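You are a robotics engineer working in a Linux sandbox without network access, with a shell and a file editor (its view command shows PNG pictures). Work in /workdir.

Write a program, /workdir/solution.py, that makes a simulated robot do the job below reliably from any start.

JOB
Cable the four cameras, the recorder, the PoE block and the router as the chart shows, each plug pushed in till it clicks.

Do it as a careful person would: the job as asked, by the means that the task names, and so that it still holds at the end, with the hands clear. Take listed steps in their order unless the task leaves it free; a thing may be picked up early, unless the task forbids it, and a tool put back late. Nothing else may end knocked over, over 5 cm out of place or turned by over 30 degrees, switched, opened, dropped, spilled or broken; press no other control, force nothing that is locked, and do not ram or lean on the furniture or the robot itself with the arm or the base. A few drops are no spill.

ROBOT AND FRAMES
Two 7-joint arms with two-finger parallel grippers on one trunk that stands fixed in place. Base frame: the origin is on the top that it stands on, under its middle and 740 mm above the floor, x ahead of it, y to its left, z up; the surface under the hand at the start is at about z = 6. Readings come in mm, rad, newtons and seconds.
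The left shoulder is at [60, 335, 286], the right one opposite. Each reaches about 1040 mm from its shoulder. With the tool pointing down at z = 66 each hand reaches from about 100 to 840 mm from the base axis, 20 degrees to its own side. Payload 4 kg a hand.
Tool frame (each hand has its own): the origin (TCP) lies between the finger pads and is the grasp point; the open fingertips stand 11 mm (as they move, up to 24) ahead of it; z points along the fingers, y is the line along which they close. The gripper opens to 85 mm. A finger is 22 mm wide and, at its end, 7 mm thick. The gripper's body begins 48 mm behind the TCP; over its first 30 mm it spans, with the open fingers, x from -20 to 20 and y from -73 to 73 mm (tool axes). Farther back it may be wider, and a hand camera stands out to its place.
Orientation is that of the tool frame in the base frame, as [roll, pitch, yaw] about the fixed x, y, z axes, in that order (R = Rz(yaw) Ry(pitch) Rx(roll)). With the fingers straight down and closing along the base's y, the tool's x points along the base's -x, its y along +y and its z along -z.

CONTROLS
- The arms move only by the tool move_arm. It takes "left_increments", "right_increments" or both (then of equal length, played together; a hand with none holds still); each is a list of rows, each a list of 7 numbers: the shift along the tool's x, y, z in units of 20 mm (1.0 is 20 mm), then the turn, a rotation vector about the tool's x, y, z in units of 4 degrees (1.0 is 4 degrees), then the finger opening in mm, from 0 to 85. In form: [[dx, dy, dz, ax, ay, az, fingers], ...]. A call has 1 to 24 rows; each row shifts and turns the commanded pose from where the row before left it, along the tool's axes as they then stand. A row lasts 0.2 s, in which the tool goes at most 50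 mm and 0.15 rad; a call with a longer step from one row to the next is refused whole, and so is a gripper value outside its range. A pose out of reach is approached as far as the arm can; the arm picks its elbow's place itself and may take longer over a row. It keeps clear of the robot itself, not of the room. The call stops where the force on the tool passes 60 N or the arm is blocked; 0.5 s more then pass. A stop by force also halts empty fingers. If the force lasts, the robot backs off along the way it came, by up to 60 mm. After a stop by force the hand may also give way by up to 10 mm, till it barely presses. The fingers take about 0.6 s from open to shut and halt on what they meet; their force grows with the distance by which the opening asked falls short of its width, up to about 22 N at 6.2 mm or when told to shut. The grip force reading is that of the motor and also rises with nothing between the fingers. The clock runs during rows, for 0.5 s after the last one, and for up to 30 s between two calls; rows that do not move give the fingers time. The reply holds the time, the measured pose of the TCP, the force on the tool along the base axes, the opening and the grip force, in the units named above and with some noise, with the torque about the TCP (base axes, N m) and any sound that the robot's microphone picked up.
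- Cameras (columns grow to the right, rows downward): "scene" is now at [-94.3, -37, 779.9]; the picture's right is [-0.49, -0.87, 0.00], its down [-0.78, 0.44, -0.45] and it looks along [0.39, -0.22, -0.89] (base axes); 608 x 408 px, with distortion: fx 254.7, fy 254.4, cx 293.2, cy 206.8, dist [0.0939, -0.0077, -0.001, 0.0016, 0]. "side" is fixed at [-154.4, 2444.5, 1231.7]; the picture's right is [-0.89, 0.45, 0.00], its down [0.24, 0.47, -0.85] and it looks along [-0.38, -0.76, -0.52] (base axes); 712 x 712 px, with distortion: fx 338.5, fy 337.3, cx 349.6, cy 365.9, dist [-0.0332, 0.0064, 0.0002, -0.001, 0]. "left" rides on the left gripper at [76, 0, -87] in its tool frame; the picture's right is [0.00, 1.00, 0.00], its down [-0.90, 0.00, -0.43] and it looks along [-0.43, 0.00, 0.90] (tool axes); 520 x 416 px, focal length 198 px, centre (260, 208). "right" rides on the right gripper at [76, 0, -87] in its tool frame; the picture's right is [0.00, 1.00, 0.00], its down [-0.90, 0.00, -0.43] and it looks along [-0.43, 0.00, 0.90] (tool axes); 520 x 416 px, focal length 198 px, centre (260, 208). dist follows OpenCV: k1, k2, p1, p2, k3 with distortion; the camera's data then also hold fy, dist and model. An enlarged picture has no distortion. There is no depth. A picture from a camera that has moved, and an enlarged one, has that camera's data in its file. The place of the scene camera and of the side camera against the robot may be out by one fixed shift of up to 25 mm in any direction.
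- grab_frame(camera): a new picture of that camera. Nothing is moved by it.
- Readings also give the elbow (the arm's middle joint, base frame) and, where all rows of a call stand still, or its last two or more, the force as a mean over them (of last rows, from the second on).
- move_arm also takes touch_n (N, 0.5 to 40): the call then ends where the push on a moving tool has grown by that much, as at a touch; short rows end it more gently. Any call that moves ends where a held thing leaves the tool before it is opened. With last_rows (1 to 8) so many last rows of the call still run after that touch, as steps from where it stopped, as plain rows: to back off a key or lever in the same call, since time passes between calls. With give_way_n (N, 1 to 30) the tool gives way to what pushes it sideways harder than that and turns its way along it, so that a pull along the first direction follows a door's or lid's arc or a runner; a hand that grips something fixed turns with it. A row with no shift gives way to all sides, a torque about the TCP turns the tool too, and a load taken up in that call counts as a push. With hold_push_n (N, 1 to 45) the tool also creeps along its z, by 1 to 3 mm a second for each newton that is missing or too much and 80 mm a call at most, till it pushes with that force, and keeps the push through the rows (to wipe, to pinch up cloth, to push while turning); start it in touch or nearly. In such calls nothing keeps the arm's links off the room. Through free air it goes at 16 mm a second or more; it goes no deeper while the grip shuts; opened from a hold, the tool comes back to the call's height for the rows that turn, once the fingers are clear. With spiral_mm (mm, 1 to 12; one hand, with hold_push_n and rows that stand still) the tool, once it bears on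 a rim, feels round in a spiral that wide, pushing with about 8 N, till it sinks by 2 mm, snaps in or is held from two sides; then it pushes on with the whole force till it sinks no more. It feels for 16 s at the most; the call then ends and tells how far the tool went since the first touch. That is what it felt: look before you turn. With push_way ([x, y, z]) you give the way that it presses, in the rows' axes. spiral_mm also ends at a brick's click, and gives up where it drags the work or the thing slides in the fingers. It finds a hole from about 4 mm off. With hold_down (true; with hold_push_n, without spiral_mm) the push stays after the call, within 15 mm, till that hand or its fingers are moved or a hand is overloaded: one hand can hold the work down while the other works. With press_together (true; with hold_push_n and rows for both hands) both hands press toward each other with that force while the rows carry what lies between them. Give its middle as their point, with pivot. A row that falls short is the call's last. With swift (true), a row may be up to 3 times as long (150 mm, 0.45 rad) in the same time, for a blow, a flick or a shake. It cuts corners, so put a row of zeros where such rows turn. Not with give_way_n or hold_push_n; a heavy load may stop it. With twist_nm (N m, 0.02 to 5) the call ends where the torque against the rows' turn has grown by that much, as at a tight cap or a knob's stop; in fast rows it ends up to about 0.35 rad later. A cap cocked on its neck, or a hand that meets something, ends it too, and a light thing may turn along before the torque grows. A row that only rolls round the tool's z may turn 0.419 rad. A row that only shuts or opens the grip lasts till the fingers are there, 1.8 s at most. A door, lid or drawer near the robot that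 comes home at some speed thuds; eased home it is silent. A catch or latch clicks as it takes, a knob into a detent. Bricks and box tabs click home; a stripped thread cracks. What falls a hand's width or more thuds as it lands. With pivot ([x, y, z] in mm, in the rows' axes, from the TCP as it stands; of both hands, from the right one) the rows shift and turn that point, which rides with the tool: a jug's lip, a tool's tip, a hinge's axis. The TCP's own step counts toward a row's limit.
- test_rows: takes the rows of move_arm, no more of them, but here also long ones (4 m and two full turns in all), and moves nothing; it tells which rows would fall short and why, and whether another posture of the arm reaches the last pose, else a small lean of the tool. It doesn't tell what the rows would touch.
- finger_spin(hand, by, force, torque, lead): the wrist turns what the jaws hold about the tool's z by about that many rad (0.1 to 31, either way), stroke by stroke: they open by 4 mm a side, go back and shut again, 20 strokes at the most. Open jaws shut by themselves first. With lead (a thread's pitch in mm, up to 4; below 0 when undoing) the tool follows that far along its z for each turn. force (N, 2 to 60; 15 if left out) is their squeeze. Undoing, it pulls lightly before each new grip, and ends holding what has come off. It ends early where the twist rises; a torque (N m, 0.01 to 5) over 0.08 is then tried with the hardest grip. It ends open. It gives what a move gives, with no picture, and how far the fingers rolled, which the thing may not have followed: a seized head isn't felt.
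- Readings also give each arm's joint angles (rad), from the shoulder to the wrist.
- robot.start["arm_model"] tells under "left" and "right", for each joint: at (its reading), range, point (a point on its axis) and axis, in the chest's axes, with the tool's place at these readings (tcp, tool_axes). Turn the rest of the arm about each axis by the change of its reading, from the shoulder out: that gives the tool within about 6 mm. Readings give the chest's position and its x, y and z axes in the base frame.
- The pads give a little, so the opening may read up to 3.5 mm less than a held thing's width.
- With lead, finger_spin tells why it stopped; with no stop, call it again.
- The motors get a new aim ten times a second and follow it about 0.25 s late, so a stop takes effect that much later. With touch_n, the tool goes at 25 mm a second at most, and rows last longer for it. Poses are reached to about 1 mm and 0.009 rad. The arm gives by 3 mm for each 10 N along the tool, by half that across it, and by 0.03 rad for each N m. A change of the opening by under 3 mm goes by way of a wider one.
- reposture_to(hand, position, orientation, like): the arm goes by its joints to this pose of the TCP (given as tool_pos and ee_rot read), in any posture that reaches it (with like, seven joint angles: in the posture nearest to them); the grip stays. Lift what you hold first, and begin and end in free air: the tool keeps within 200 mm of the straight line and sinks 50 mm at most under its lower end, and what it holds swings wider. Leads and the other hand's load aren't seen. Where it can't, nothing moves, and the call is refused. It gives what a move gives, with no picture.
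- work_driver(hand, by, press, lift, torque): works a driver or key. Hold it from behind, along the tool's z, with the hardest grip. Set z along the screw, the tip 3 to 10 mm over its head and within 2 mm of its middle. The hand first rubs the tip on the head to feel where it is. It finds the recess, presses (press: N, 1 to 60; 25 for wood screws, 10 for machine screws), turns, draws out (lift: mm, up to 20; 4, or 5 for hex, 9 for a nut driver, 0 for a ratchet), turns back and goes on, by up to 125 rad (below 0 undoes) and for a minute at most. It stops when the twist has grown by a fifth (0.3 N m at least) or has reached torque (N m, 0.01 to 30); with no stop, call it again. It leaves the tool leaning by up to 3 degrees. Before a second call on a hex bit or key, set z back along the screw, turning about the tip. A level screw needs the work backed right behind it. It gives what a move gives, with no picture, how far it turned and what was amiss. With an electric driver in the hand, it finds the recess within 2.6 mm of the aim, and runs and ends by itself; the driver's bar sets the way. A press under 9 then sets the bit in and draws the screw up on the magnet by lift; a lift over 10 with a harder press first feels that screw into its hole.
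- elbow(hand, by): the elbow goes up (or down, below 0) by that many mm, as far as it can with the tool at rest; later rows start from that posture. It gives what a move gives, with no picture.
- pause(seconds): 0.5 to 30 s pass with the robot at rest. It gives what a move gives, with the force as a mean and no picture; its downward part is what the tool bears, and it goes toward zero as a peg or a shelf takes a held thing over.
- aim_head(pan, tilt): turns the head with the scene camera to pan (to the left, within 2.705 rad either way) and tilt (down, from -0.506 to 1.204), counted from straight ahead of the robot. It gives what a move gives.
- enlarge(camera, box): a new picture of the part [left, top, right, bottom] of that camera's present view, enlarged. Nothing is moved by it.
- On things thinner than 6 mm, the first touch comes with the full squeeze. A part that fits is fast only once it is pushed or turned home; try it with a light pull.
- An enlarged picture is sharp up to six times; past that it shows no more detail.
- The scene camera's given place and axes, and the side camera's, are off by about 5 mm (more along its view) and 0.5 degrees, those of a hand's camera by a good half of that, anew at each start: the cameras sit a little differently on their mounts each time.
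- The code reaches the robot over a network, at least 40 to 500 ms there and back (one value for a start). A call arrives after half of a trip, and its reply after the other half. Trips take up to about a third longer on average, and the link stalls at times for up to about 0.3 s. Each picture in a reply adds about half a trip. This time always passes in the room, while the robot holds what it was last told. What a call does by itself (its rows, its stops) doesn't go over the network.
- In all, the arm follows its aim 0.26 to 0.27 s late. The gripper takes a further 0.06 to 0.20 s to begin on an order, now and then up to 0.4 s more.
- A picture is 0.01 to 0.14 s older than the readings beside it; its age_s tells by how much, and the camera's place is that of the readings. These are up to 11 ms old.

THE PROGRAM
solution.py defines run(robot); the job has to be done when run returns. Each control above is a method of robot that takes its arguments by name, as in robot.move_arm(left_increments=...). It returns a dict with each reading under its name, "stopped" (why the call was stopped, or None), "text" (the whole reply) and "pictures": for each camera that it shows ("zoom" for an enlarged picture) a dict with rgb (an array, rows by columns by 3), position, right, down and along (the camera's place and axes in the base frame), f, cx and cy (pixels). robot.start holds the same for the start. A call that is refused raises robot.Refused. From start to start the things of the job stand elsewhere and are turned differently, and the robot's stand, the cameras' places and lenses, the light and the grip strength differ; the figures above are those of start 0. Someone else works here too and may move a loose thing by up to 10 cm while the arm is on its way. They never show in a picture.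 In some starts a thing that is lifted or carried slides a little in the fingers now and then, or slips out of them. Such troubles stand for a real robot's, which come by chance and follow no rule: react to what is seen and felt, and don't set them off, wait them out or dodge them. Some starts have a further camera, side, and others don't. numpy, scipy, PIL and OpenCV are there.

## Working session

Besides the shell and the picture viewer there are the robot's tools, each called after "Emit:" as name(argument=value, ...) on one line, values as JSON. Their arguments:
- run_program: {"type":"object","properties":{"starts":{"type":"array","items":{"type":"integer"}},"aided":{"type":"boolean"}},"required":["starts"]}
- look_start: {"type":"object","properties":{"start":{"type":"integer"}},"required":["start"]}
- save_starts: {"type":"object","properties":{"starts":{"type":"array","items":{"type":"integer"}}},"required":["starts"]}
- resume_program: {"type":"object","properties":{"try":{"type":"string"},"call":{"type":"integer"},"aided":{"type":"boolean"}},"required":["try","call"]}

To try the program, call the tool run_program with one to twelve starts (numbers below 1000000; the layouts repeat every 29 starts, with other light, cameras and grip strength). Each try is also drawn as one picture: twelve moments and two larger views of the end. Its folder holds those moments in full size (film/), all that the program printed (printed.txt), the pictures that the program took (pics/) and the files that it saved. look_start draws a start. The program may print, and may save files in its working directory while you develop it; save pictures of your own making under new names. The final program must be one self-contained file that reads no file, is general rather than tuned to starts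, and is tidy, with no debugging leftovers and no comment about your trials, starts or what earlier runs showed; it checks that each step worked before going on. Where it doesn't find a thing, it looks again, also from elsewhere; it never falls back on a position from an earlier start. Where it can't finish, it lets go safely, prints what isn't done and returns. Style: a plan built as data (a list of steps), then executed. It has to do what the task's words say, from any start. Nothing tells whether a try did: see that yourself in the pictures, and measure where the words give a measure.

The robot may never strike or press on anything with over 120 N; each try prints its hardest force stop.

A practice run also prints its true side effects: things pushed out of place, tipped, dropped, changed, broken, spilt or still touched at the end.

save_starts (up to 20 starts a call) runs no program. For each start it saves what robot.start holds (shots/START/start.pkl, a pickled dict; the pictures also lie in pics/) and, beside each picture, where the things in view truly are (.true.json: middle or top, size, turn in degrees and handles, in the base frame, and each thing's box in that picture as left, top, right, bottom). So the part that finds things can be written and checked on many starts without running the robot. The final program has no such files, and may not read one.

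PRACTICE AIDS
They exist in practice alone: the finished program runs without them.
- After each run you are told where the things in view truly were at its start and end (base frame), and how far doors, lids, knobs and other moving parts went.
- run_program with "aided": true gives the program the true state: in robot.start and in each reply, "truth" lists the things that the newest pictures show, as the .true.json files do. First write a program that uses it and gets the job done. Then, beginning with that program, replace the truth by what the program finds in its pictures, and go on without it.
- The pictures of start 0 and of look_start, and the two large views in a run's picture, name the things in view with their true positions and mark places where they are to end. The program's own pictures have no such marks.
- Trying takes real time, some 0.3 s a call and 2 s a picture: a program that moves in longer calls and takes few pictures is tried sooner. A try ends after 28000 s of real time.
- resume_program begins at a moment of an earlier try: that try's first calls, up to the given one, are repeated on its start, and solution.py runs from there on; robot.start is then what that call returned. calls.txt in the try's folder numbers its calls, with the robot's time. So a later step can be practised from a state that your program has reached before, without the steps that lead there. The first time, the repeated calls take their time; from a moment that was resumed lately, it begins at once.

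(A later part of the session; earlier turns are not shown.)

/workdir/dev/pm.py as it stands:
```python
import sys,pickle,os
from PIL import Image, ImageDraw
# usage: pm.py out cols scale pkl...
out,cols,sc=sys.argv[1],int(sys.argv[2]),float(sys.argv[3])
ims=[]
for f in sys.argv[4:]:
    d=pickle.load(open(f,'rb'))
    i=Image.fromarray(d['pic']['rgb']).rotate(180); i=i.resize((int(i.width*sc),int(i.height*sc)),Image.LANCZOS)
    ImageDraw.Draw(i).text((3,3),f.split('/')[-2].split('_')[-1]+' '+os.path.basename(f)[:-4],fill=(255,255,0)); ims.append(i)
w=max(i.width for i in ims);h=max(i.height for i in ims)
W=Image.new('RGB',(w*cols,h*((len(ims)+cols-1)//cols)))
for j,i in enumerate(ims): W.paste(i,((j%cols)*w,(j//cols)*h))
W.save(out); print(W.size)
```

```bash
cd /workdir && cat dev/lg.sh dev/pp.sh; dev/lg.sh 045_start139 195 330 | cut -c1-200; ls runs/045_start139/*.pkl | head -50
```

```text
#!/bin/bash
# usage: lg.sh run from to [extra exclude]
awk -v a=$2 -v b=$3 '$1>=a && $1<=b' runs/$1/log.txt | grep -v "travel\|marks\|calibration\|stopped\|letter\|costs\|PLAN\|harder\|opening${4:+\\|$4}" | sed 's/np.float64//g; s/ -0.0 0.0>/>/g; s/ 5.1 |/ |/g' | cut -c1-140
#!/bin/bash
# pp.sh run cols scale start:num ...
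r=$1;c=$2;s=$3;shift 3; f=""
for a in "$@"; do f="$f $(ls runs/${r}_start${a%%:*}/$(printf %03d ${a##*:})_*.pkl)"; done
python3 dev/pm.py v/a.png $c $s $f
 197.2 take right 13.2 [0.26, -0.9, -0.64] [-0.3, -0.3, 0.1] 2.2
 199.0 #20 held_orange
 199.0 held orange <-1.0 -0.5 -0.3 | 0.3 1.4 0.1> 0.46 0.65 front 4.3
 213.5    steered left [-0.49, 0.3, -0.61, 1.71, 0.18, 1.19, 2.36] [0.01, -0.0, 0.01, -0.0, -0.0, 0.0, -0.0]
 215.7 #21 sockets
 215.7 socket <101.5 85.6 8.4 | -0.4 -0.0 -5.7> 0.78
 215.7 socket <146.8 91.0 8.3 | 9.6 0.0 4.7> 0.77
 222.4 #22 socket
 222.4 socket near <146.6 90.3 9.0 | 7.9 0.4 -1.2> 0.79 lean 20
 222.4 gripped as False False <146.6 90.3 8.3 | 7.9>
 222.4 entry 0.0 28 0
 227.2 touched [-0.25, -0.07, 7.76]
 229.9 entry 29.62 14 2
 234.0 touched [-0.51, 0.77, 10.56]
 236.5 TROUBLE something lay in the fingers' way
 242.6 #23 held_orange
 242.6 held orange <-0.8 -0.1 -0.0 | 0.4 1.2 0.1> 0.56 0.81 front 4.1
 245.1 #24 sockets
 245.1 socket <98.2 101.9 8.4 | -20.2 -0.0 -8.1> 0.78
 245.1 socket <144.8 87.2 9.5 | -10.0 -6.6 -22.3> 0.57
 246.6    reposture left [2.47, -0.64, 2.05, 1.75, -2.52, -1.14, -0.17] None 8.16
 259.2 #25 sockets
 259.2 socket <98.9 103.4 8.3 | -16.4 -0.2 6.0> 0.78
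 259.2 socket <144.0 87.4 10.1 | -11.7 -1.1 -23.0> 0.6
 263.3    steered left [2.58, -0.74, 1.92, 1.72, -2.41, -1.23, -0.84] [-0.01, -0.02, -0.04, 0.01, 0.03, -0.02, -0.03]
 265.9    steered left [2.7, -0.75, 1.94, 1.68, -2.41, -1.24, -1.25] [0.0, 0.01, 0.01, 0.0, -0.01, 0.01, 0.01]
 268.2    steered left [2.74, -0.75, 1.95, 1.67, -2.41, -1.24, -1.39] [-0.0, -0.0, -0.01, 0.01, 0.01, 0.0, -0.01]
 268.2 #26 sockets
 268.2 socket <98.2 102.0 8.4 | -19.4 0.0 -5.6> 0.78
 268.2 TROUBLE the socket of camera C was not found
 268.2 #27 held_orange
 268.2 held orange <-0.4 0.0 0.1 | 0.4 0.1 -0.0> 0.56 0.72 front 4.44
 272.1    steered left [2.73, -0.71, 2.02, 1.67, -2.46, -1.2, -1.2] [-0.02, -0.03, -0.06, 0.0, 0.04, -0.03, -0.04]
 274.7    steered left [2.69, -0.67, 2.1, 1.67, -2.52, -1.17, -0.86] [-0.02, -0.02, -0.05, 0.0, 0.03, -0.02, -0.03]
 275.9 #28 sockets
 275.9 socket <98.1 101.6 8.4 | -20.4 -0.0 -9.2> 0.78
 275.9 socket <144.6 86.9 9.6 | -9.7 -6.4 -22.4> 0.57
 279.9    steered left [2.51, -0.6, 2.14, 1.75, -2.58, -1.11, -0.11] [-0.01, -0.01, -0.03, 0.01, 0.02, -0.01, -0.02]
 279.9 #29 sockets
 279.9 socket <98.7 103.7 8.3 | -16.8 -0.2 5.8> 0.78
 279.9 socket <143.8 87.6 10.0 | -11.7 -1.1 -23.0> 0.6
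 285.0    steered left [2.57, -0.73, 1.92, 1.72, -2.41, -1.22, -0.84] [-0.01, -0.02, -0.04, 0.0, 0.03, -0.02, -0.03]
 287.7    steered left [2.7, -0.75, 1.94, 1.68, -2.41, -1.24, -1.25] [0.0, 0.01, 0.02, 0.0, -0.01, 0.01, 0.01]
 289.9    steered left [2.74, -0.75, 1.95, 1.67, -2.41, -1.24, -1.39] [-0.01, -0.0, -0.01, 0.01, 0.01, 0.0, -0.01]
 289.9 #30 sockets
 289.9 socket <98.2 102.2 8.4 | -19.3 0.0 -5.0> 0.78
 289.9 TROUBLE the socket of camera C was not found
 289.9 #31 held_orange
 289.9 held orange <-0.2 -0.1 0.2 | 0.4 -0.1 0.0> 0.56 0.86 front 4.61
 293.9    steered left [2.73, -0.71, 2.02, 1.67, -2.46, -1.2, -1.2] [-0.02, -0.03, -0.06, 0.0, 0.04, -0.03, -0.04]
 296.6    steered left [2.69, -0.67, 2.1, 1.67, -2.52, -1.17, -0.86] [-0.03, -0.02, -0.06, 0.01, 0.04, -0.02, -0.04]
 297.7 #32 sockets
 297.7 socket <98.0 101.7 8.4 | -20.0 0.0 -8.3> 0.78
 297.7 socket <144.6 87.0 9.5 | -10.0 -6.6 -22.4> 0.58
 301.8    steered left [2.51, -0.6, 2.14, 1.74, -2.58, -1.11, -0.12] [-0.01, -0.01, -0.02, 0.01, 0.01, -0.01, -0.02]
 301.8 #33 sockets
 301.8 socket <98.7 103.6 8.3 | -16.5 -0.2 6.0> 0.78
 301.8 socket <143.8 87.6 10.0 | -11.9 -1.2 -23.0> 0.6
 306.9    steered left [2.57, -0.73, 1.92, 1.72, -2.41, -1.23, -0.84] [-0.01, -0.02, -0.03, 0.01, 0.03, -0.02, -0.02]
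 309.6    steered left [2.7, -0.75, 1.94, 1.68, -2.41, -1.24, -1.25] [-0.0, 0.01, 0.0, 0.01, -0.0, 0.01, 0.0]
 310.8 #34 sockets
 310.8 socket <98.2 102.1 8.4 | -19.4 0.0 -5.2> 0.78
 310.8 TROUBLE the socket of camera C was not found
 310.8 #35 held_orange
 310.8 held orange <-0.2 -0.1 0.2 | 0.4 -0.2 -0.1> 0.56 0.92 front 4.85
 315.5    steered left [2.69, -0.67, 2.1, 1.67, -2.52, -1.17, -0.85] [-0.01, -0.01, -0.04, 0.0, 0.02, -0.01, -0.03]
 316.6 #36 sockets
 316.6 socket <97.9 101.9 8.4 | -20.2 -0.0 -9.1> 0.78
 316.6 socket <144.2 90.0 8.3 | -2.1 0.1 0.7> 0.58
 319.1 #37 sockets
 319.1 socket <98.9 103.7 8.3 | -16.8 -0.2 5.4> 0.78
 319.1 socket <144.0 87.6 10.0 | -11.7 -1.0 -23.1> 0.6
 323.2    steered left [2.61, -0.74, 1.93, 1.71, -2.41, -1.23, -0.98] [-0.01, -0.02, -0.04, 0.0, 0.02, -0.02, -0.02]
 325.8    steered left [2.74, -0.75, 1.95, 1.66, -2.41, -1.24, -1.38] [0.0, 0.0, 0.0, 0.0, -0.0, 0.0, 0.0]
 325.8 #38 sockets
 325.8 socket <98.4 102.1 8.4 | -19.6 0.0 -5.3> 0.78
 325.8 TROUBLE the socket of camera C was not found
 325.8 TROUBLE the socket of camera C was not found
runs/045_start139/001_left_cal.pkl
runs/045_start139/002_left_cal.pkl
runs/045_start139/003_left_cal.pkl
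runs/045_start139/004_left_cal.pkl
runs/045_start139/005_left_cal.pkl
runs/045_start139/006_right_cal.pkl
runs/045_start139/007_right_cal.pkl
runs/045_start139/008_right_cal.pkl
runs/045_start139/009_right_cal.pkl
runs/045_start139/010_right_cal.pkl
runs/045_start139/011_survey.pkl
runs/045_start139/012_survey.pkl
runs/045_start139/013_above_orange.pkl
runs/045_start139/014_behind_orange.pkl
runs/045_start139/015_held_orange.pkl
runs/045_start139/016_held_orange.pkl
runs/045_start139/017_survey.pkl
runs/045_start139/018_above_orange.pkl
runs/045_start139/019_behind_orange.pkl
runs/045_start139/020_held_orange.pkl
runs/045_start139/021_sockets.pkl
runs/045_start139/022_socket.pkl
runs/045_start139/023_held_orange.pkl
runs/045_start139/024_sockets.pkl
runs/045_start139/025_sockets.pkl
runs/045_start139/026_sockets.pkl
runs/045_start139/027_held_orange.pkl
runs/045_start139/028_sockets.pkl
runs/045_start139/029_sockets.pkl
runs/045_start139/030_sockets.pkl
runs/045_start139/031_held_orange.pkl
runs/045_start139/032_sockets.pkl
runs/045_start139/033_sockets.pkl
runs/045_start139/034_sockets.pkl
runs/045_start139/035_held_orange.pkl
runs/045_start139/036_sockets.pkl
runs/045_start139/037_sockets.pkl
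runs/045_start139/038_sockets.pkl
runs/045_start139/039_survey.pkl
runs/045_start139/040_above_orange.pkl
runs/045_start139/041_behind_orange.pkl
runs/045_start139/042_held_orange.pkl
runs/045_start139/043_sockets.pkl
runs/045_start139/044_sockets.pkl
runs/045_start139/045_sockets.pkl
runs/045_start139/046_held_orange.pkl
runs/045_start139/047_sockets.pkl
runs/045_start139/048_sockets.pkl
runs/045_start139/049_sockets.pkl
runs/045_start139/050_held_orange.pkl
```

```bash
cd /workdir && cat src/c_sockets.py src/f_holds.py
```

```text
# ---------------------------------------------------------------- the bullet cameras' loose sockets
# A socket's origin is in its face, on the line along which a plug goes in.

SOCKETS = {'camera B': 131.5, 'camera C': 51}   # where along the row their cables leave the cameras' feet
FEET, CABLE = 235, 226                          # how far back those are, and how far a socket reaches from there
SOCKET_AXIS, TAIL = 8.6, 42                     # how high its origin lies, and how far behind that its cable leaves it
LABEL, BODY = np.array([11.6, 0, 11.2]), np.array([11.6, 0, 1.4])   # their middles
ON_SIDE = Pose.at(BODY, roll=90).ahead(*-BODY)
SOCKET = (Pattern()
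          .panel((LABEL[0] - 7.5, LABEL[0] + 7.5), (-7.5, 7.5), LABEL[2], YELLOW, 1.2)
          .edge((3, -8, 10.6), (3, 8, 10.6), X, Z, BRIGHT, 1.0))
NOTCH = (Pattern()   # the top of its opening, with the slot for the latch
         .panel(0, (-1.9, 1.9), (5.3, 7.2), -BRIGHT, 0.5, '+lr')
         .edge((0, 3.6, 4.1), (0, 5.5, 4.1), -Z, -X, -BRIGHT, 0.4)
         .edge((0, -3.6, 4.1), (0, -5.5, 4.1), -Z, -X, -BRIGHT, 0.4))


def yellow(tints):
    return (tints @ YELLOW > 0.55) & (tints[..., 0] - tints[..., 1] < 0.33)


def label_mask(view, points):
    return yellow(view.sample(view.logs(), points) - np.median(view.logs(), (0, 1))) & view.shows(points)


def fit_socket(views, pose, ranges, samples):
    """A socket's pose and score; a twisted cable may stand it on an edge."""
    fits = [SOCKET.fit(views, SOCKET.changed(pose, np.array([0, 0, 0, roll, 0, 0])), ranges, (1.5, 0.8), samples)
            for roll in (0, -45, 45)]
    return max(fits, key=lambda fit: fit[1] - abs(fit[0].angles[2]) / 900)


def letter_on(view, socket):
    """B has a bar across its middle, where C is open."""
    def shades(spots):
        return view.sample(view.logs(), socket(spots)[None])[0, :, :2].mean(1)

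    spots = LABEL + grid((-12, 13), (-9, 10)) / 2
    ink, paper = np.percentile(shades(spots), (15, 85))
    middle = spots[shades(spots) < (ink + paper) / 2].mean(0)
    bar = shades(middle + [(0.3, y, 0) for y in (-1.5, -0.8, -0.1)]).mean()
    note('letter', (bar - ink) / (paper - ink))  #dev
    return 'B' if bar < ink + 0.35 * (paper - ink) else 'C'


def socket_plan(row, z):
    return Plan(row.p[:2] + (-70, -20), row.p[:2] + (200, 182), z, 0.5)


def find_sockets(view, row, least):
    """The poses of the sockets whose labels show with at least that score, by their cameras' names."""
    plan = socket_plan(row, SOCKET_AXIS + LABEL[2])
    patches, count = ndimage.label(ndimage.binary_fill_holes(ndimage.binary_closing(label_mask(view, plan.points), iterations=2)))
    found = []
    for index in range(1, count + 1):
        points = plan.points[patches == index]
        if 90 < len(points) * plan.grain ** 2 < 400:
            guesses = [Pose.at(points.mean(0), heading).ahead(*-LABEL) for heading in range(0, 360, 10)]
            guess = max(guesses, key=lambda pose: SOCKET.scores([view], pose, np.zeros((1, 6)), 1.5)[0] + 0.15 * pose.R[0, 0])
            pose, score = fit_socket([view], guess, (2, 2, 0, 22, 0, 12), 128)
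            note('socket', row.inverse() * pose, score)  #dev
            if score > least:
                found.append((score, letter_on(view, pose), Pose.at(pose(LABEL), pose.heading).ahead(*-LABEL)))
    return {f'camera {letter}': pose for _, letter, pose in sorted(found, key=lambda entry: entry[0])}


def find_body(view, row, point, nearest, farthest):
    """The level pose of a socket whose middle is that far from the point, by its white outline; or None."""
    plan = socket_plan(row, 11)
    white = lead_masks(view, plan)['white'] | label_mask(view, plan.points)
    spots, distances = row.inverse()(plan.points), np.linalg.norm(plan.points - point, axis=-1)
    white = ndimage.binary_closing(white, iterations=3) & (room_at(spots) > -3) & (spots[..., 0] < 165)
    white |= ndimage.binary_fill_holes(label_mask(view, plan.points))
    width = ndimage.distance_transform_edt(white) * plan.grain * (nearest <= distances) * (distances < farthest)
    if width.max() < 7.8:
        return None
    middle = plan.points[width > width.max() - 0.7].mean(0)
    tail, flanks = grid((13, 34), (-3, 4)), grid((16, 34), (-9, 10, 18))
    body = max((Pose.at(middle, heading) for heading in range(-130, 131, 2)),
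               key=lambda pose: plan.value(white, pose(tail)).mean() - 0.7 * plan.value(white, pose(flanks)).mean())
    return body.ahead(-BODY[0]).at_height(SOCKET_AXIS)


def find_fallen_socket(view, row, other):
    """The pose of a socket whose label doesn't show, as when its cable has rolled it onto its side; or None."""
    body = find_body(view, row, other(BODY), 19, FAR)
    if body is None:
        return None
    covered = label_mask(view, body.at_height(20)(grid((5, 20), (-4, 5)))[None]).mean() > 0.25   # by a cable that lies across it
    note('fallen', row.inverse() * body, covered)  #dev
    return body if covered else body * ON_SIDE


# ---------------------------------------------------------------- holding things

# The hand's pose in the thing's frame, the thing's width, how much higher the fingers may grip it, and the entries.
Grip = namedtuple('Grip', 'hold width slack entries')
# How awkward a way in is, the opening on the way down, and the poses through which the hand then slides to its hold.
Entry = namedtuple('Entry', 'cost opening slide', defaults=[()])

HOLDER_LEAN, JOIN_LEAN = -32, 27   # the hands that join a socket and a plug lean away from each other
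LOW = 0.8                          # the height of the fingertips over the bench


def tips_at(point, lean, width):
    """The hand's pose when its fingers, shut on that width, end over the point and reach down to it."""
    return hand_at(point, 0, lean).moved(z=11 * abs(np.sin(np.radians(lean)))).ahead(z=-fingertips(width))


def plug_hold(lean):
    """The hand's pose in a plug's frame: as low as the bench allows, and just clear of a port's face."""
    front = np.clip(5.5 + 29 * np.tan(np.radians(lean)), -1, 2.5 + max(lean, 0) / 27)
    return tips_at((front - 11 * np.cos(np.radians(lean)), 0, LOW - 5), lean, 13)


def socket_hold(lean):
    """The hand's pose in a socket's frame; all leans share the spot on which the pads press."""
    return hand_at((14, 0, 17 - SOCKET_AXIS), 0, lean).ahead(z=6.5 - fingertips(21))


def lean_of(load):
    return np.degrees(np.arctan2(load.R[2, 0], -load.R[0, 0]))


def lying(plug):
    """A plug's pose as it is gripped: flat on the bench, unless it plainly lies on something or its cable does."""
    dip = np.clip(plug.angles[1], -5, 25) * (abs(plug.angles[1]) > 5)
    return Pose.at(plug.p, plug.heading, dip).at_height(max(plug.p[2] if plug.p[2] > 7 else 5, 4 + dip / 3))


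def boot_grip(scene, plug, colour, lean):
    """A grip on the plug's boot, from above or, where that is crowded, by sliding up along its cable."""
    def crowding(place, opening, weight):
        tip, finger = opening / 2 + 8, opening / 2 + 15
        return sum(share * scene.covered(place, (-12.5, 12.5), y, but=colour) for inner, outer, share in
                   ((opening / 2 - 2, tip, weight), (tip, finger, 1 / 60)) for y in ((inner, outer), (1 - outer, 1 - inner)))

    plug, hold = lying(plug), plug_hold(lean)
    tips = hold([0, 0, fingertips(13)])
    buried = scene.covered(plug, (-17, 2), (-5, 6), but=colour) / 7
    weight = 1 / 50 if plug.p[2] > 7 else 1 / 10   # a raised plug is gripped above what it lies on
    above = min(Entry((28 - opening) / 8 + 2 * buried + crowding(plug.ahead(tips[0]), opening, weight), opening)
                for opening in (28, 23, 19))
    places = scene.trace(colour, plug)[:14]
    slide = [plug.inverse() * place * tips_at((0, 0, LOW - 5), lean, 13) for place in places]
    crossed = np.cumsum([scene.covered(place, (-2, 3), (-7, 8), but=colour) for place in places]) / 40
    entries = [Entry(2 + index / 7 + 20 * min(1, buried + crossed[index]) + crowding(places[index], 11, 1 / 10), 11, slide[index::-2])
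               for index in range(1, len(places), 2)]
    entries = [above, *sorted((entry for entry in entries if entry.cost < 15), key=lambda entry: entry.cost)[:2]]
    return Grip(hold, 13, max(2, 1.3 - tips[2]), sorted(entries, key=lambda entry: entry.cost))


def cable_grip(scene, plug, colour, lean):
    """A grip on the cable behind the plug, where it lies most free; None if the cable doesn't show."""
    def crowding(entry):
        index, place = entry
        return index + scene.covered(place, (-14, 15), (-16, 17), but=colour)

    places = scene.trace(colour, plug)[2:]
    if not places:
        return None
    _, place = min(enumerate(places), key=crowding)
    return Grip(lying(plug).inverse() * place.at_height(0) * tips_at((0, 0, LOW), lean, 5), 5, 2.5, [Entry(0, 16)])


def reach_in(arm, thing, grip, entry):
    """Brings the fingers to both sides of a thing; tells whether they got there."""
    start, *slide = [thing * pose for pose in (*entry.slide, grip.hold)]
    up = np.cross(thing.level().R[:, 0], thing.R[:, 1])
    if not (arm.nudge(start.moved(*32 * up), start.moved(*16 * up), force=5, opening=entry.opening) and arm.nudge(start, force=3, mm=2.5)):
        note('touched', arm.pose.p - start.p)  #dev
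        arm.move(arm.pose.moved(z=1.2))
    higher = max(0, arm.aim.p[2] - start.p[2])
    if higher > grip.slack or not slide:
        return higher <= grip.slack
    arm.grip(grip.width + 7, 3)
    arm.nudge(*(pose.moved(z=higher) for pose in slide), force=5, mm=5)
    note('slid in', arm.pose.p - slide[-1].p, arm.reading('contact_force'))  #dev
    keep(arm.look(thing.p, 110), 'slid')  #dev
    return np.linalg.norm(arm.pose.p - slide[-1].moved(z=higher).p) < 4.5


def take(arm, thing, grip, shut=0, spare=0):
    """Gets the fingers to a thing and shuts them on it; it may prove wider by what is spare."""
    for entry in grip.entries:
        note('entry', entry.cost, entry.opening, len(entry.slide))  #dev
        if reach_in(arm, thing, grip, entry):
            break
        arm.nudge(arm.aim.at_height((thing * grip.hold).p[2] + 32), force=8)
    else:
        raise Trouble("something lay in the fingers' way")
    began, force = arm.cell.reply['time'], arm.reading('contact_force')
    width = arm.grip(shut, 5)
    note('take', arm.name, width, arm.pose.p - (thing * grip.hold).p, arm.reading('contact_force'), arm.cell.reply['time'] - began)  #dev
    pinched = arm.cell.reply['time'] - began > 4.5 or np.linalg.norm(arm.reading('contact_force') - force) > 5
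    if pinched or not -2.5 < width - grip.width < grip.width / 5 + 1 + spare:
        raise Trouble('the fingers did not shut on the thing as they should')
    arm.load = arm.pose.inverse() * thing


def pick_up(arm, scene, plug, colour, grip):
    """Takes a plug just off the bench, first drawing it out from under any lead that lies across its nose."""
    take(arm, lying(plug), grip)
    drawn = lying(plug).ahead((-28 if grip.width > 10 else -48) * scene.is_crossed(plug, colour, 0 if grip.width > 10 else -25))
    carry(arm, [drawn.moved(z=2), drawn.moved(z=25)])


def see_held(arm, colour, plain=0.7):
    """Makes sure that the plug is in the fingers; if that share of its edges shows, measures how it sits there."""
    pattern, lean = held_pattern(colour), lean_of(arm.load)
    expected = arm.pose * Pose(arm.load.p * (1, 0, 1), hand_at((0, 0, 0), 0, lean).R.T)
    view = arm.look(expected([8, 0, 0]), 85)
    keep(view, 'held_' + colour, load=(arm.load.p, arm.load.R))  #dev
    unmoved, _ = pattern.fit([view], arm.pose * arm.load, (1.2, 1, 1, 0, 2, 1), (0.6,), 96)
    slid, score = pattern.fit([view], expected, (7, 1.5, 2, 0, 12, 3), (1.2, 0.6))
    pose, share = max((pattern.refine([view], guess, expected, (3, 1, 1.5, 1, dip, 2)) for guess, dip in ((unmoved, 3), (slid, 8))),
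                      key=lambda fit: fit[1])
    ray = expected(8 * X) - view.camera.p
    pose = pose.moved(*0.75 * ray * (ray @ (expected(8 * X) - pose(8 * X))) / (ray @ ray))   # one view hardly tells distance
    front = (pose.inverse() * arm.pose)([[-11, 0, fingertips(13)], [-11, 0, fingertips(13) - 30]])[:, 0].max()
    note('held', colour, expected.inverse() * pose, score, share, 'front', front)  #dev
    if score < 0.25 or not 11 < arm.reading('opening') < 15.5 or (share > plain and front > TIP - SEATED - 0.5):
        raise Trouble(f'the {colour} plug does not sit well in the fingers')
    if share > plain:
        arm.load = arm.pose.inverse() * pose
    return view


def carry(arm, way, then=None):
    """Takes what the hand holds along the way, pulling only lightly; a long way names the poses that come then."""
    route, later = ([pose * arm.load.inverse() for pose in poses] for poses in (way, then or ()))
    if not (arm.nudge(*route, force=9) if then is None else arm.steer(route, later, mm=21, touch_n=9)):
        raise Trouble('a cable was caught on its way')


def rise(arm):
    """Lifts an empty hand clear, backing out of any cable that it has caught."""
    start = arm.aim
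    for x, y in ((0, 0), (30, 0), (-30, 30), (-30, -30)):
        if arm.nudge(start.moved(x, y), start.moved(x, y).at_height(max(start.p[2], 150)), force=8):
            return
        arm.nudge(start, force=8, opening=40)


def put_down(arm, height):
    """Rolls the hand level and lowers what it holds until that rests; gives the height at which it does."""
    def lowered(z):
        return arm.aim.moved(z=min(0, z - (arm.pose * arm.load).p[2]))

    roll = np.degrees(np.arcsin(arm.aim.R[2, 1]))
    if abs(roll) > 25:
        about = Pose.at(arm.aim(arm.load.p), (arm.aim * arm.load).heading)
        arm.nudge(about * Pose.at((0, 0, 0), roll=-roll) * about.inverse() * arm.aim, force=9)
    if arm.nudge(lowered(height + 14), force=5):
        arm.nudge(lowered(height - 1), force=2.5, mm=2.5)
    return (arm.pose * arm.load).p[2]


def let_go(arm):
    arm.grip(min(85, max(arm.opening, arm.reading('opening') + 9)))
    arm.load = None
    arm.nudge(arm.aim.moved(z=45).ahead(y=-45 * arm.aim.R[2, 1]), force=8)


# ---------------------------------------------------------------- pushing a plug in

class Port:
    """An opening for a plug; that of a held socket goes with the hand that holds it."""

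    def __init__(self, pose, holder=None):
        self.holder, self.place = holder, holder.pose.inverse() * pose if holder else pose

    @property
    def pose(self):
        return self.holder.pose * self.place if self.holder else self.place


def tip_in(arm, port):
    return (port.pose.inverse() * arm.pose * arm.load)(TIP * X)


def tip_to(arm, port, depth, y=0.0, z=0.0):
    return port.pose.ahead(depth - TIP, y, z) * arm.load.inverse()


def poke(arm, port, y, z, clicks):
    """Pushes the plug lightly against that spot of the port; tells whether it is in and has locked."""
    tip = tip_in(arm, port)
    clear = np.clip(tip[0], -4.5, 0) - 2.5
    way = [tip_to(arm, port, clear, *tip[1:]), tip_to(arm, port, clear, y, z)]
    if port.holder:   # a stop by force would make the holder give way, so the arms' own give limits this push
        arm.move(*way, tip_to(arm, port, 4, y, z), mm=2.5, rest=3)
        note('probe', np.array([y, z]), tip_in(arm, port), arm.reading('contact_force'), port.holder.reading('contact_force'))  #dev
        way = []
    if way or port.pose.R[:, 0] @ arm.reading('contact_force') > -4.5:
        arm.nudge(*way, tip_to(arm, port, SEATED + 4, y, z), force=7, mm=1.5)
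        note('poke', np.array([y, z]), tip_in(arm, port), arm.reading('contact_force'), arm.cell.clicks - clicks)  #dev
    return locks(arm, port, y, z, clicks)


def locks(arm, port, y, z, clicks):
    """Pushes home a plug that has found the hole; tells whether it has clicked or, failing that, twice withstands a pull."""
    for _ in range(2):
        if not 11 < arm.reading('opening') < 15.5:
            raise Trouble('the plug slipped from the fingers')
        if tip_in(arm, port)[0] > 4 and arm.cell.clicks == clicks:
            arm.nudge(tip_to(arm, port, SEATED + 6, y, z), force=13, mm=1.5)
            note('harder', tip_in(arm, port), arm.reading('contact_force'), arm.cell.clicks - clicks)  #dev
        (depth, *aside), clicked = tip_in(arm, port), arm.cell.clicks > clicks
        if clicked and depth > SEATED - 4:
            return True
        if not clicked and (depth > SEATED + 2.5 or np.abs(aside).max() > (3.5 if depth > 4 else 8)):
            raise Trouble('the plug went past its port')
        if not (clicked or depth > 4) or arm.nudge(tip_to(arm, port, depth - 14, y, z), force=8, mm=1.5):
            return False
        note('holds', tip_in(arm, port), arm.reading('contact_force'), arm.cell.clicks - clicks)  #dev
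        arm.nudge(tip_to(arm, port, depth - 0.5, y, z), force=12, mm=1.5)
        if arm.cell.clicks == clicks:   # a plug that jams askew rights itself in loosened fingers
            arm.grip(19)
            arm.grip(0)
    return clicked or depth > SEATED - 2.5


def push_in(arm, sight, rounds):
    """Tries the spots where the hole most likely is, till the plug clicks; sight() looks and gives the port."""
    steps, clicks = np.arange(-5, 5.1, 0.2), arm.cell.clicks
    y, z = np.meshgrid(steps, steps, indexing='ij')
    untried = np.ones_like(y)
    for _ in range(rounds):
        port, depths = sight(), [0]
        for _ in range(7):
            # A plug that touches late is nearer to the camera than it seems, and so higher.
            middle = 0 if port.holder else -np.clip(0.8 * np.median(depths), -3, 3)
            likely = (1 + y ** 2 + ((z - middle) / 1.6) ** 2) ** -2.5
            best = ndimage.gaussian_filter(likely * untried, 2.5).argmax()
            if poke(arm, port, y.flat[best], z.flat[best], clicks):
                return
            depth, hit_y, hit_z = tip_in(arm, port)
            depths.append(depth)
            untried *= 1 - 0.92 * np.exp(-((y - hit_y) / 0.65) ** 4 - ((z - hit_z) / 0.65) ** 4)
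        untried **= 0.6
        arm.nudge(tip_to(arm, port, -10), force=8, mm=4)
    raise Trouble('the plug did not click')
```

```bash
cd /workdir && dev/pp.sh 045 3 0.7 139:21 139:22 139:24 139:25 139:26 139:36; grep letter runs/045_start139/log.txt | head -12; for d in runs/04[35]_start* runs/03[12]_start*; do grep -h letter $d/log.txt | awk '{printf "%s ", $3}'; echo; done | head -50
```

```text
(1092, 582)
 215.7 letter 0.05
 215.7 letter 1.01
 245.1 letter 0.03
 245.1 letter 0.2
 259.2 letter 0.05
 268.2 letter -0.02
 275.9 letter -0.02
 275.9 letter 0.32
 279.9 letter 0.09
 289.9 letter -0.03
 297.7 letter 0.01
 297.7 letter 0.27
-0.1 0.87 -0.09 0.88 0.98 -0.11 0.96 -0.23 0.96 -0.13 0.97 -0.14 0.96 -0.15 0.96 -0.14 0.96 -0.14 0.95 -0.12 
0.1 0.98 0.07 1.01 1.0 0.07 1.01 0.07 
0.03 0.98 0.03 0.99 0.99 0.01 1.0 0.01 
-0.0 1.03 -0.0 1.01 0.99 -0.0 1.01 -0.02 
-0.02 1.0 0.03 1.02 0.99 0.02 1.01 1.01 0.97 1.0 1.01 1.0 1.0 0.99 0.99 1.01 1.0 0.08 1.0 1.0 1.0 0.05 1.0 0.06 1.0 0.07 0.99 1.0 0.99 0.0 1.0 1.0 0.98 0.99 0.07 0.99 0.07 0.99 0.04 1.0 -0.01 0.99 1.0 1.01 1.0 0.08 0.99 0.04 1.0 1.0 0.99 0.05 1.0 1.0 1.0 1.0 1.0 0.98 0.03 0.99 1.0 0.99 -0.0 1.02 1.0 1.0 0.01 0.99 1.0 1.01 1.0 -0.02 1.0 0.05 1.0 0.08 
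0.99 -0.09 1.01 0.01 1.0 -0.01 0.99 -0.1 1.0 0.07 
-0.01 1.0 -0.01 1.01 -0.03 1.0 -0.05 1.0 -0.02 1.0 
1.0 -0.02 1.01 -0.0 1.01 -0.0 0.99 -0.02 
1.0 -0.03 1.0 -0.14 1.01 0.02 1.0 -0.04 
0.04 0.94 0.08 0.95 -0.01 0.98 0.02 0.96 0.0 0.93 -0.01 0.95 -0.03 0.96 -0.03 0.95 -0.01 0.95 0.01 0.96 0.02 0.96 -0.05 0.96 0.01 0.95 -0.01 0.96 -0.06 0.96 -0.04 0.97 0.03 0.97 -0.04 0.98 
0.01 1.02 0.04 1.02 0.02 1.0 0.01 1.01 
1.0 0.01 1.0 0.01 1.0 -0.0 0.99 0.0 
-0.02 1.01 1.0 0.01 1.01 0.02 1.0 0.02 1.0 0.02 
-0.11 1.02 1.0 1.0 1.01 0.99 1.01 1.01 1.0 1.0 0.04 
0.05 1.01 0.03 0.2 0.05 -0.02 -0.02 0.32 0.09 -0.03 0.01 0.27 0.06 -0.04 0.01 0.12 0.0 -0.01 0.02 0.27 0.04 -0.04 -0.01 0.24 0.13 -0.02 -0.03 0.15 0.0 -0.02 0.0 0.19 0.01 -0.0 0.0 0.28 0.08 -0.03 -0.01 0.28 0.0 -0.01 -0.01 0.26 0.07 -0.0 -0.01 0.33 0.06 -0.01 -0.01 0.27 0.05 -0.02 -0.03 0.34 0.11 -0.03 -0.01 0.24 0.01 -0.04 0.03 0.29 0.1 -0.03 0.01 0.22 -0.01 -0.02 0.0 0.3 
-0.07 0.99 0.99 -0.04 1.0 -0.04 1.0 -0.01 1.0 0.01 
0.01 1.03 -0.02 1.01 1.01 0.02 1.0 0.03 1.0 0.01 1.0 0.0 1.01 0.0 1.01 0.02 1.0 0.0 1.01 -0.02 
-0.03 0.98 0.04 1.01 -0.01 1.01 0.01 1.0 0.03 0.99 
-0.03 0.98 1.01 1.01 1.01 1.01 1.01 1.0 1.0 1.01 1.0 1.0 1.0 1.0 0.99 1.01 1.0 -0.07 1.0 1.01 1.0 
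0.01 1.01 1.02 1.01 1.01 1.02 1.01 0.99 1.01 1.01 1.01 0.04 
-0.06 0.99 1.01 -0.03 1.0 -0.05 1.0 -0.02 
-0.02 0.94 -0.08 0.99 -0.04 1.0 -0.09 0.96 -0.01 0.69 
-0.09 0.97 1.0 1.02 1.01 1.01 1.01 1.01 1.01 -0.03 1.02 
-0.11 0.95 1.0 -0.0 1.0 -0.0 -0.02 0.98 
5.360000133514404 5.079999923706055 5.369999885559082 5.090000152587891 5.340000152587891 5.360000133514404 5.420000076293945 5.400000095367432 5.349999904632568 5.340000152587891 5.320000171661377 5.300000190734863 
5.269999980926514 5.159999847412109 5.289999961853027 5.190000057220459 5.28000020980835 5.170000076293945 5.380000114440918 5.25 5.289999961853027 5.179999828338623 
5.380000114440918 5.309999942779541 5.349999904632568 5.269999980926514 5.28000020980835 5.239999771118164 5.360000133514404 5.329999923706055 
5.449999809265137 5.349999904632568 5.480000019073486 5.369999885559082 5.46999979019165 5.360000133514404 5.429999828338623 5.340000152587891 5.46999979019165 5.349999904632568 
5.53000020980835 5.260000228881836 5.559999942779541 5.320000171661377 5.559999942779541 5.539999961853027 5.559999942779541 5.539999961853027 
5.349999904632568 5.090000152587891 5.46999979019165 5.300000190734863 5.389999866485596 5.449999809265137 5.429999828338623 5.46999979019165 
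5.190000057220459 5.289999961853027 5.199999809265137 5.289999961853027 5.199999809265137 5.309999942779541 5.110000133514404 5.260000228881836 
5.369999885559082 5.150000095367432 5.230000019073486 5.019999980926514 5.289999961853027 5.320000171661377 5.28000020980835 5.25 
5.25 5.119999885559082 5.260000228881836 5.119999885559082 5.320000171661377 5.28000020980835 5.320000171661377 5.28000020980835 
5.460000038146973 5.340000152587891 5.429999828338623 5.269999980926514 5.389999866485596 5.260000228881836 5.449999809265137 5.349999904632568 
5.489999771118164 5.190000057220459 5.340000152587891 5.059999942779541 5.309999942779541 5.239999771118164 5.480000019073486 5.429999828338623 
5.230000019073486 4.940000057220459 5.260000228881836 4.980000019073486 5.260000228881836 5.230000019073486 5.269999980926514 5.199999809265137 
5.110000133514404 5.199999809265137 5.119999885559082 5.21999979019165 5.269999980926514 5.199999809265137 5.320000171661377 5.170000076293945 
5.210000038146973 5.28000020980835 5.119999885559082 5.190000057220459 5.159999847412109 5.230000019073486 5.21999979019165 5.0 5.260000228881836 5.019999980926514 5.329999923706055 5.199999809265137 
5.25 5.260000228881836 5.349999904632568 5.369999885559082 5.329999923706055 5.230000019073486 5.260000228881836 3.869999885559082 5.400000095367432 5.25 5.429999828338623 3.9200000762939453 5.420000076293945 5.309999942779541 5.320000171661377 3.869999885559082 5.28000020980835 5.300000190734863 5.360000133514404 3.880000114440918 5.21999979019165 5.28000020980835 5.329999923706055 3.859999895095825 5.230000019073486 5.380000114440918 5.239999771118164 3.799999952316284 5.190000057220459 5.389999866485596 5.340000152587891 3.9000000953674316 5.260000228881836 5.329999923706055 5.360000133514404 3.930000066757202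 5.340000152587891 5.360000133514404 5.349999904632568 3.9200000762939453 5.289999961853027 5.360000133514404 5.340000152587891 3.9100000858306885 5.260000228881836 5.269999980926514 5.380000114440918 3.9800000190734863 5.260000228881836 5.21999979019165 5.369999885559082 3.890000104904175 5.329999923706055 5.320000171661377 5.28000020980835 3.809999942779541 5.340000152587891 5.260000228881836 5.349999904632568 3.869999885559082 5.320000171661377 5.269999980926514 5.429999828338623 3.9700000286102295 5.260000228881836 5.289999961853027 5.329999923706055 3.8399999141693115 5.25 5.269999980926514 5.409999847412109 3.9600000381469727 5.300000190734863 5.260000228881836 5.320000171661377 3.8399999141693115 5.349999904632568 5.269999980926514 5.409999847412109 3.9800000190734863 5.289999961853027 5.300000190734863 5.389999866485596 3.9200000762939453 5.239999771118164 5.309999942779541 5.340000152587891 3.9000000953674316 5.309999942779541 5.269999980926514 5.269999980926514 3.7899999618530273 5.28000020980835 5.269999980926514 5.340000152587891 3.8399999141693115 5.230000019073486 5.320000171661377 5.360000133514404 3.930000066757202 5.360000133514404 5.25 5.349999904632568 3.880000114440918 5.320000171661377 5.25 5.300000190734863 3.869999885559082 5.190000057220459 5.269999980926514 5.389999866485596 3.9100000858306885 5.239999771118164 5.300000190734863 5.340000152587891 3.859999895095825 5.230000019073486 5.28000020980835 5.360000133514404 3.940000057220459 5.289999961853027 5.340000152587891 5.349999904632568 3.8499999046325684 5.230000019073486 5.309999942779541 5.340000152587891 3.9200000762939453 
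5.260000228881836 5.349999904632568 5.170000076293945 5.260000228881836 4.760000228881836 5.150000095367432 4.980000019073486 5.25 5.489999771118164 5.429999828338623 5.46999979019165 5.489999771118164 5.5 5.5 5.46999979019165 5.5 5.46999979019165 5.510000228881836 5.360000133514404 5.420000076293945 4.440000057220459 5.460000038146973 5.46999979019165 5.5 4.539999961853027 5.510000228881836 5.389999866485596 5.480000019073486 4.489999771118164 5.400000095367432 5.420000076293945 5.429999828338623 4.460000038146973 5.489999771118164 5.460000038146973 5.460000038146973 4.449999809265137 5.46999979019165 5.389999866485596 5.449999809265137 4.5 5.5 5.480000019073486 5.380000114440918 4.53000020980835 5.409999847412109 5.409999847412109 5.440000057220459 4.619999885559082 5.440000057220459 5.46999979019165 5.420000076293945 4.489999771118164 5.329999923706055 5.309999942779541 5.260000228881836 
5.170000076293945 5.300000190734863 5.190000057220459 5.300000190734863 5.309999942779541 5.139999866485596 5.440000057220459 5.21999979019165 5.070000171661377 5.28000020980835 5.380000114440918 5.380000114440918 
5.519999980926514 5.53000020980835 5.579999923706055 5.579999923706055 5.539999961853027 5.519999980926514 5.53000020980835 5.539999961853027 
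5.21999979019165 5.300000190734863 5.320000171661377 5.389999866485596 5.25 5.050000190734863 5.400000095367432 5.199999809265137 5.389999866485596 5.199999809265137 5.46999979019165 5.389999866485596 
5.5 5.269999980926514 5.480000019073486 5.25 5.519999980926514 5.489999771118164 5.570000171661377 5.550000190734863 
5.389999866485596 5.199999809265137 5.380000114440918 5.170000076293945 5.340000152587891 5.349999904632568 5.349999904632568 5.329999923706055 
5.519999980926514 5.519999980926514 5.550000190734863 5.550000190734863 5.5 5.519999980926514 5.510000228881836 5.519999980926514 
5.28000020980835 5.239999771118164 5.260000228881836 5.239999771118164 5.130000114440918 5.170000076293945 5.210000038146973 5.28000020980835 
5.400000095367432 5.159999847412109 5.309999942779541 5.070000171661377 5.389999866485596 5.349999904632568 5.360000133514404 5.289999961853027 
```

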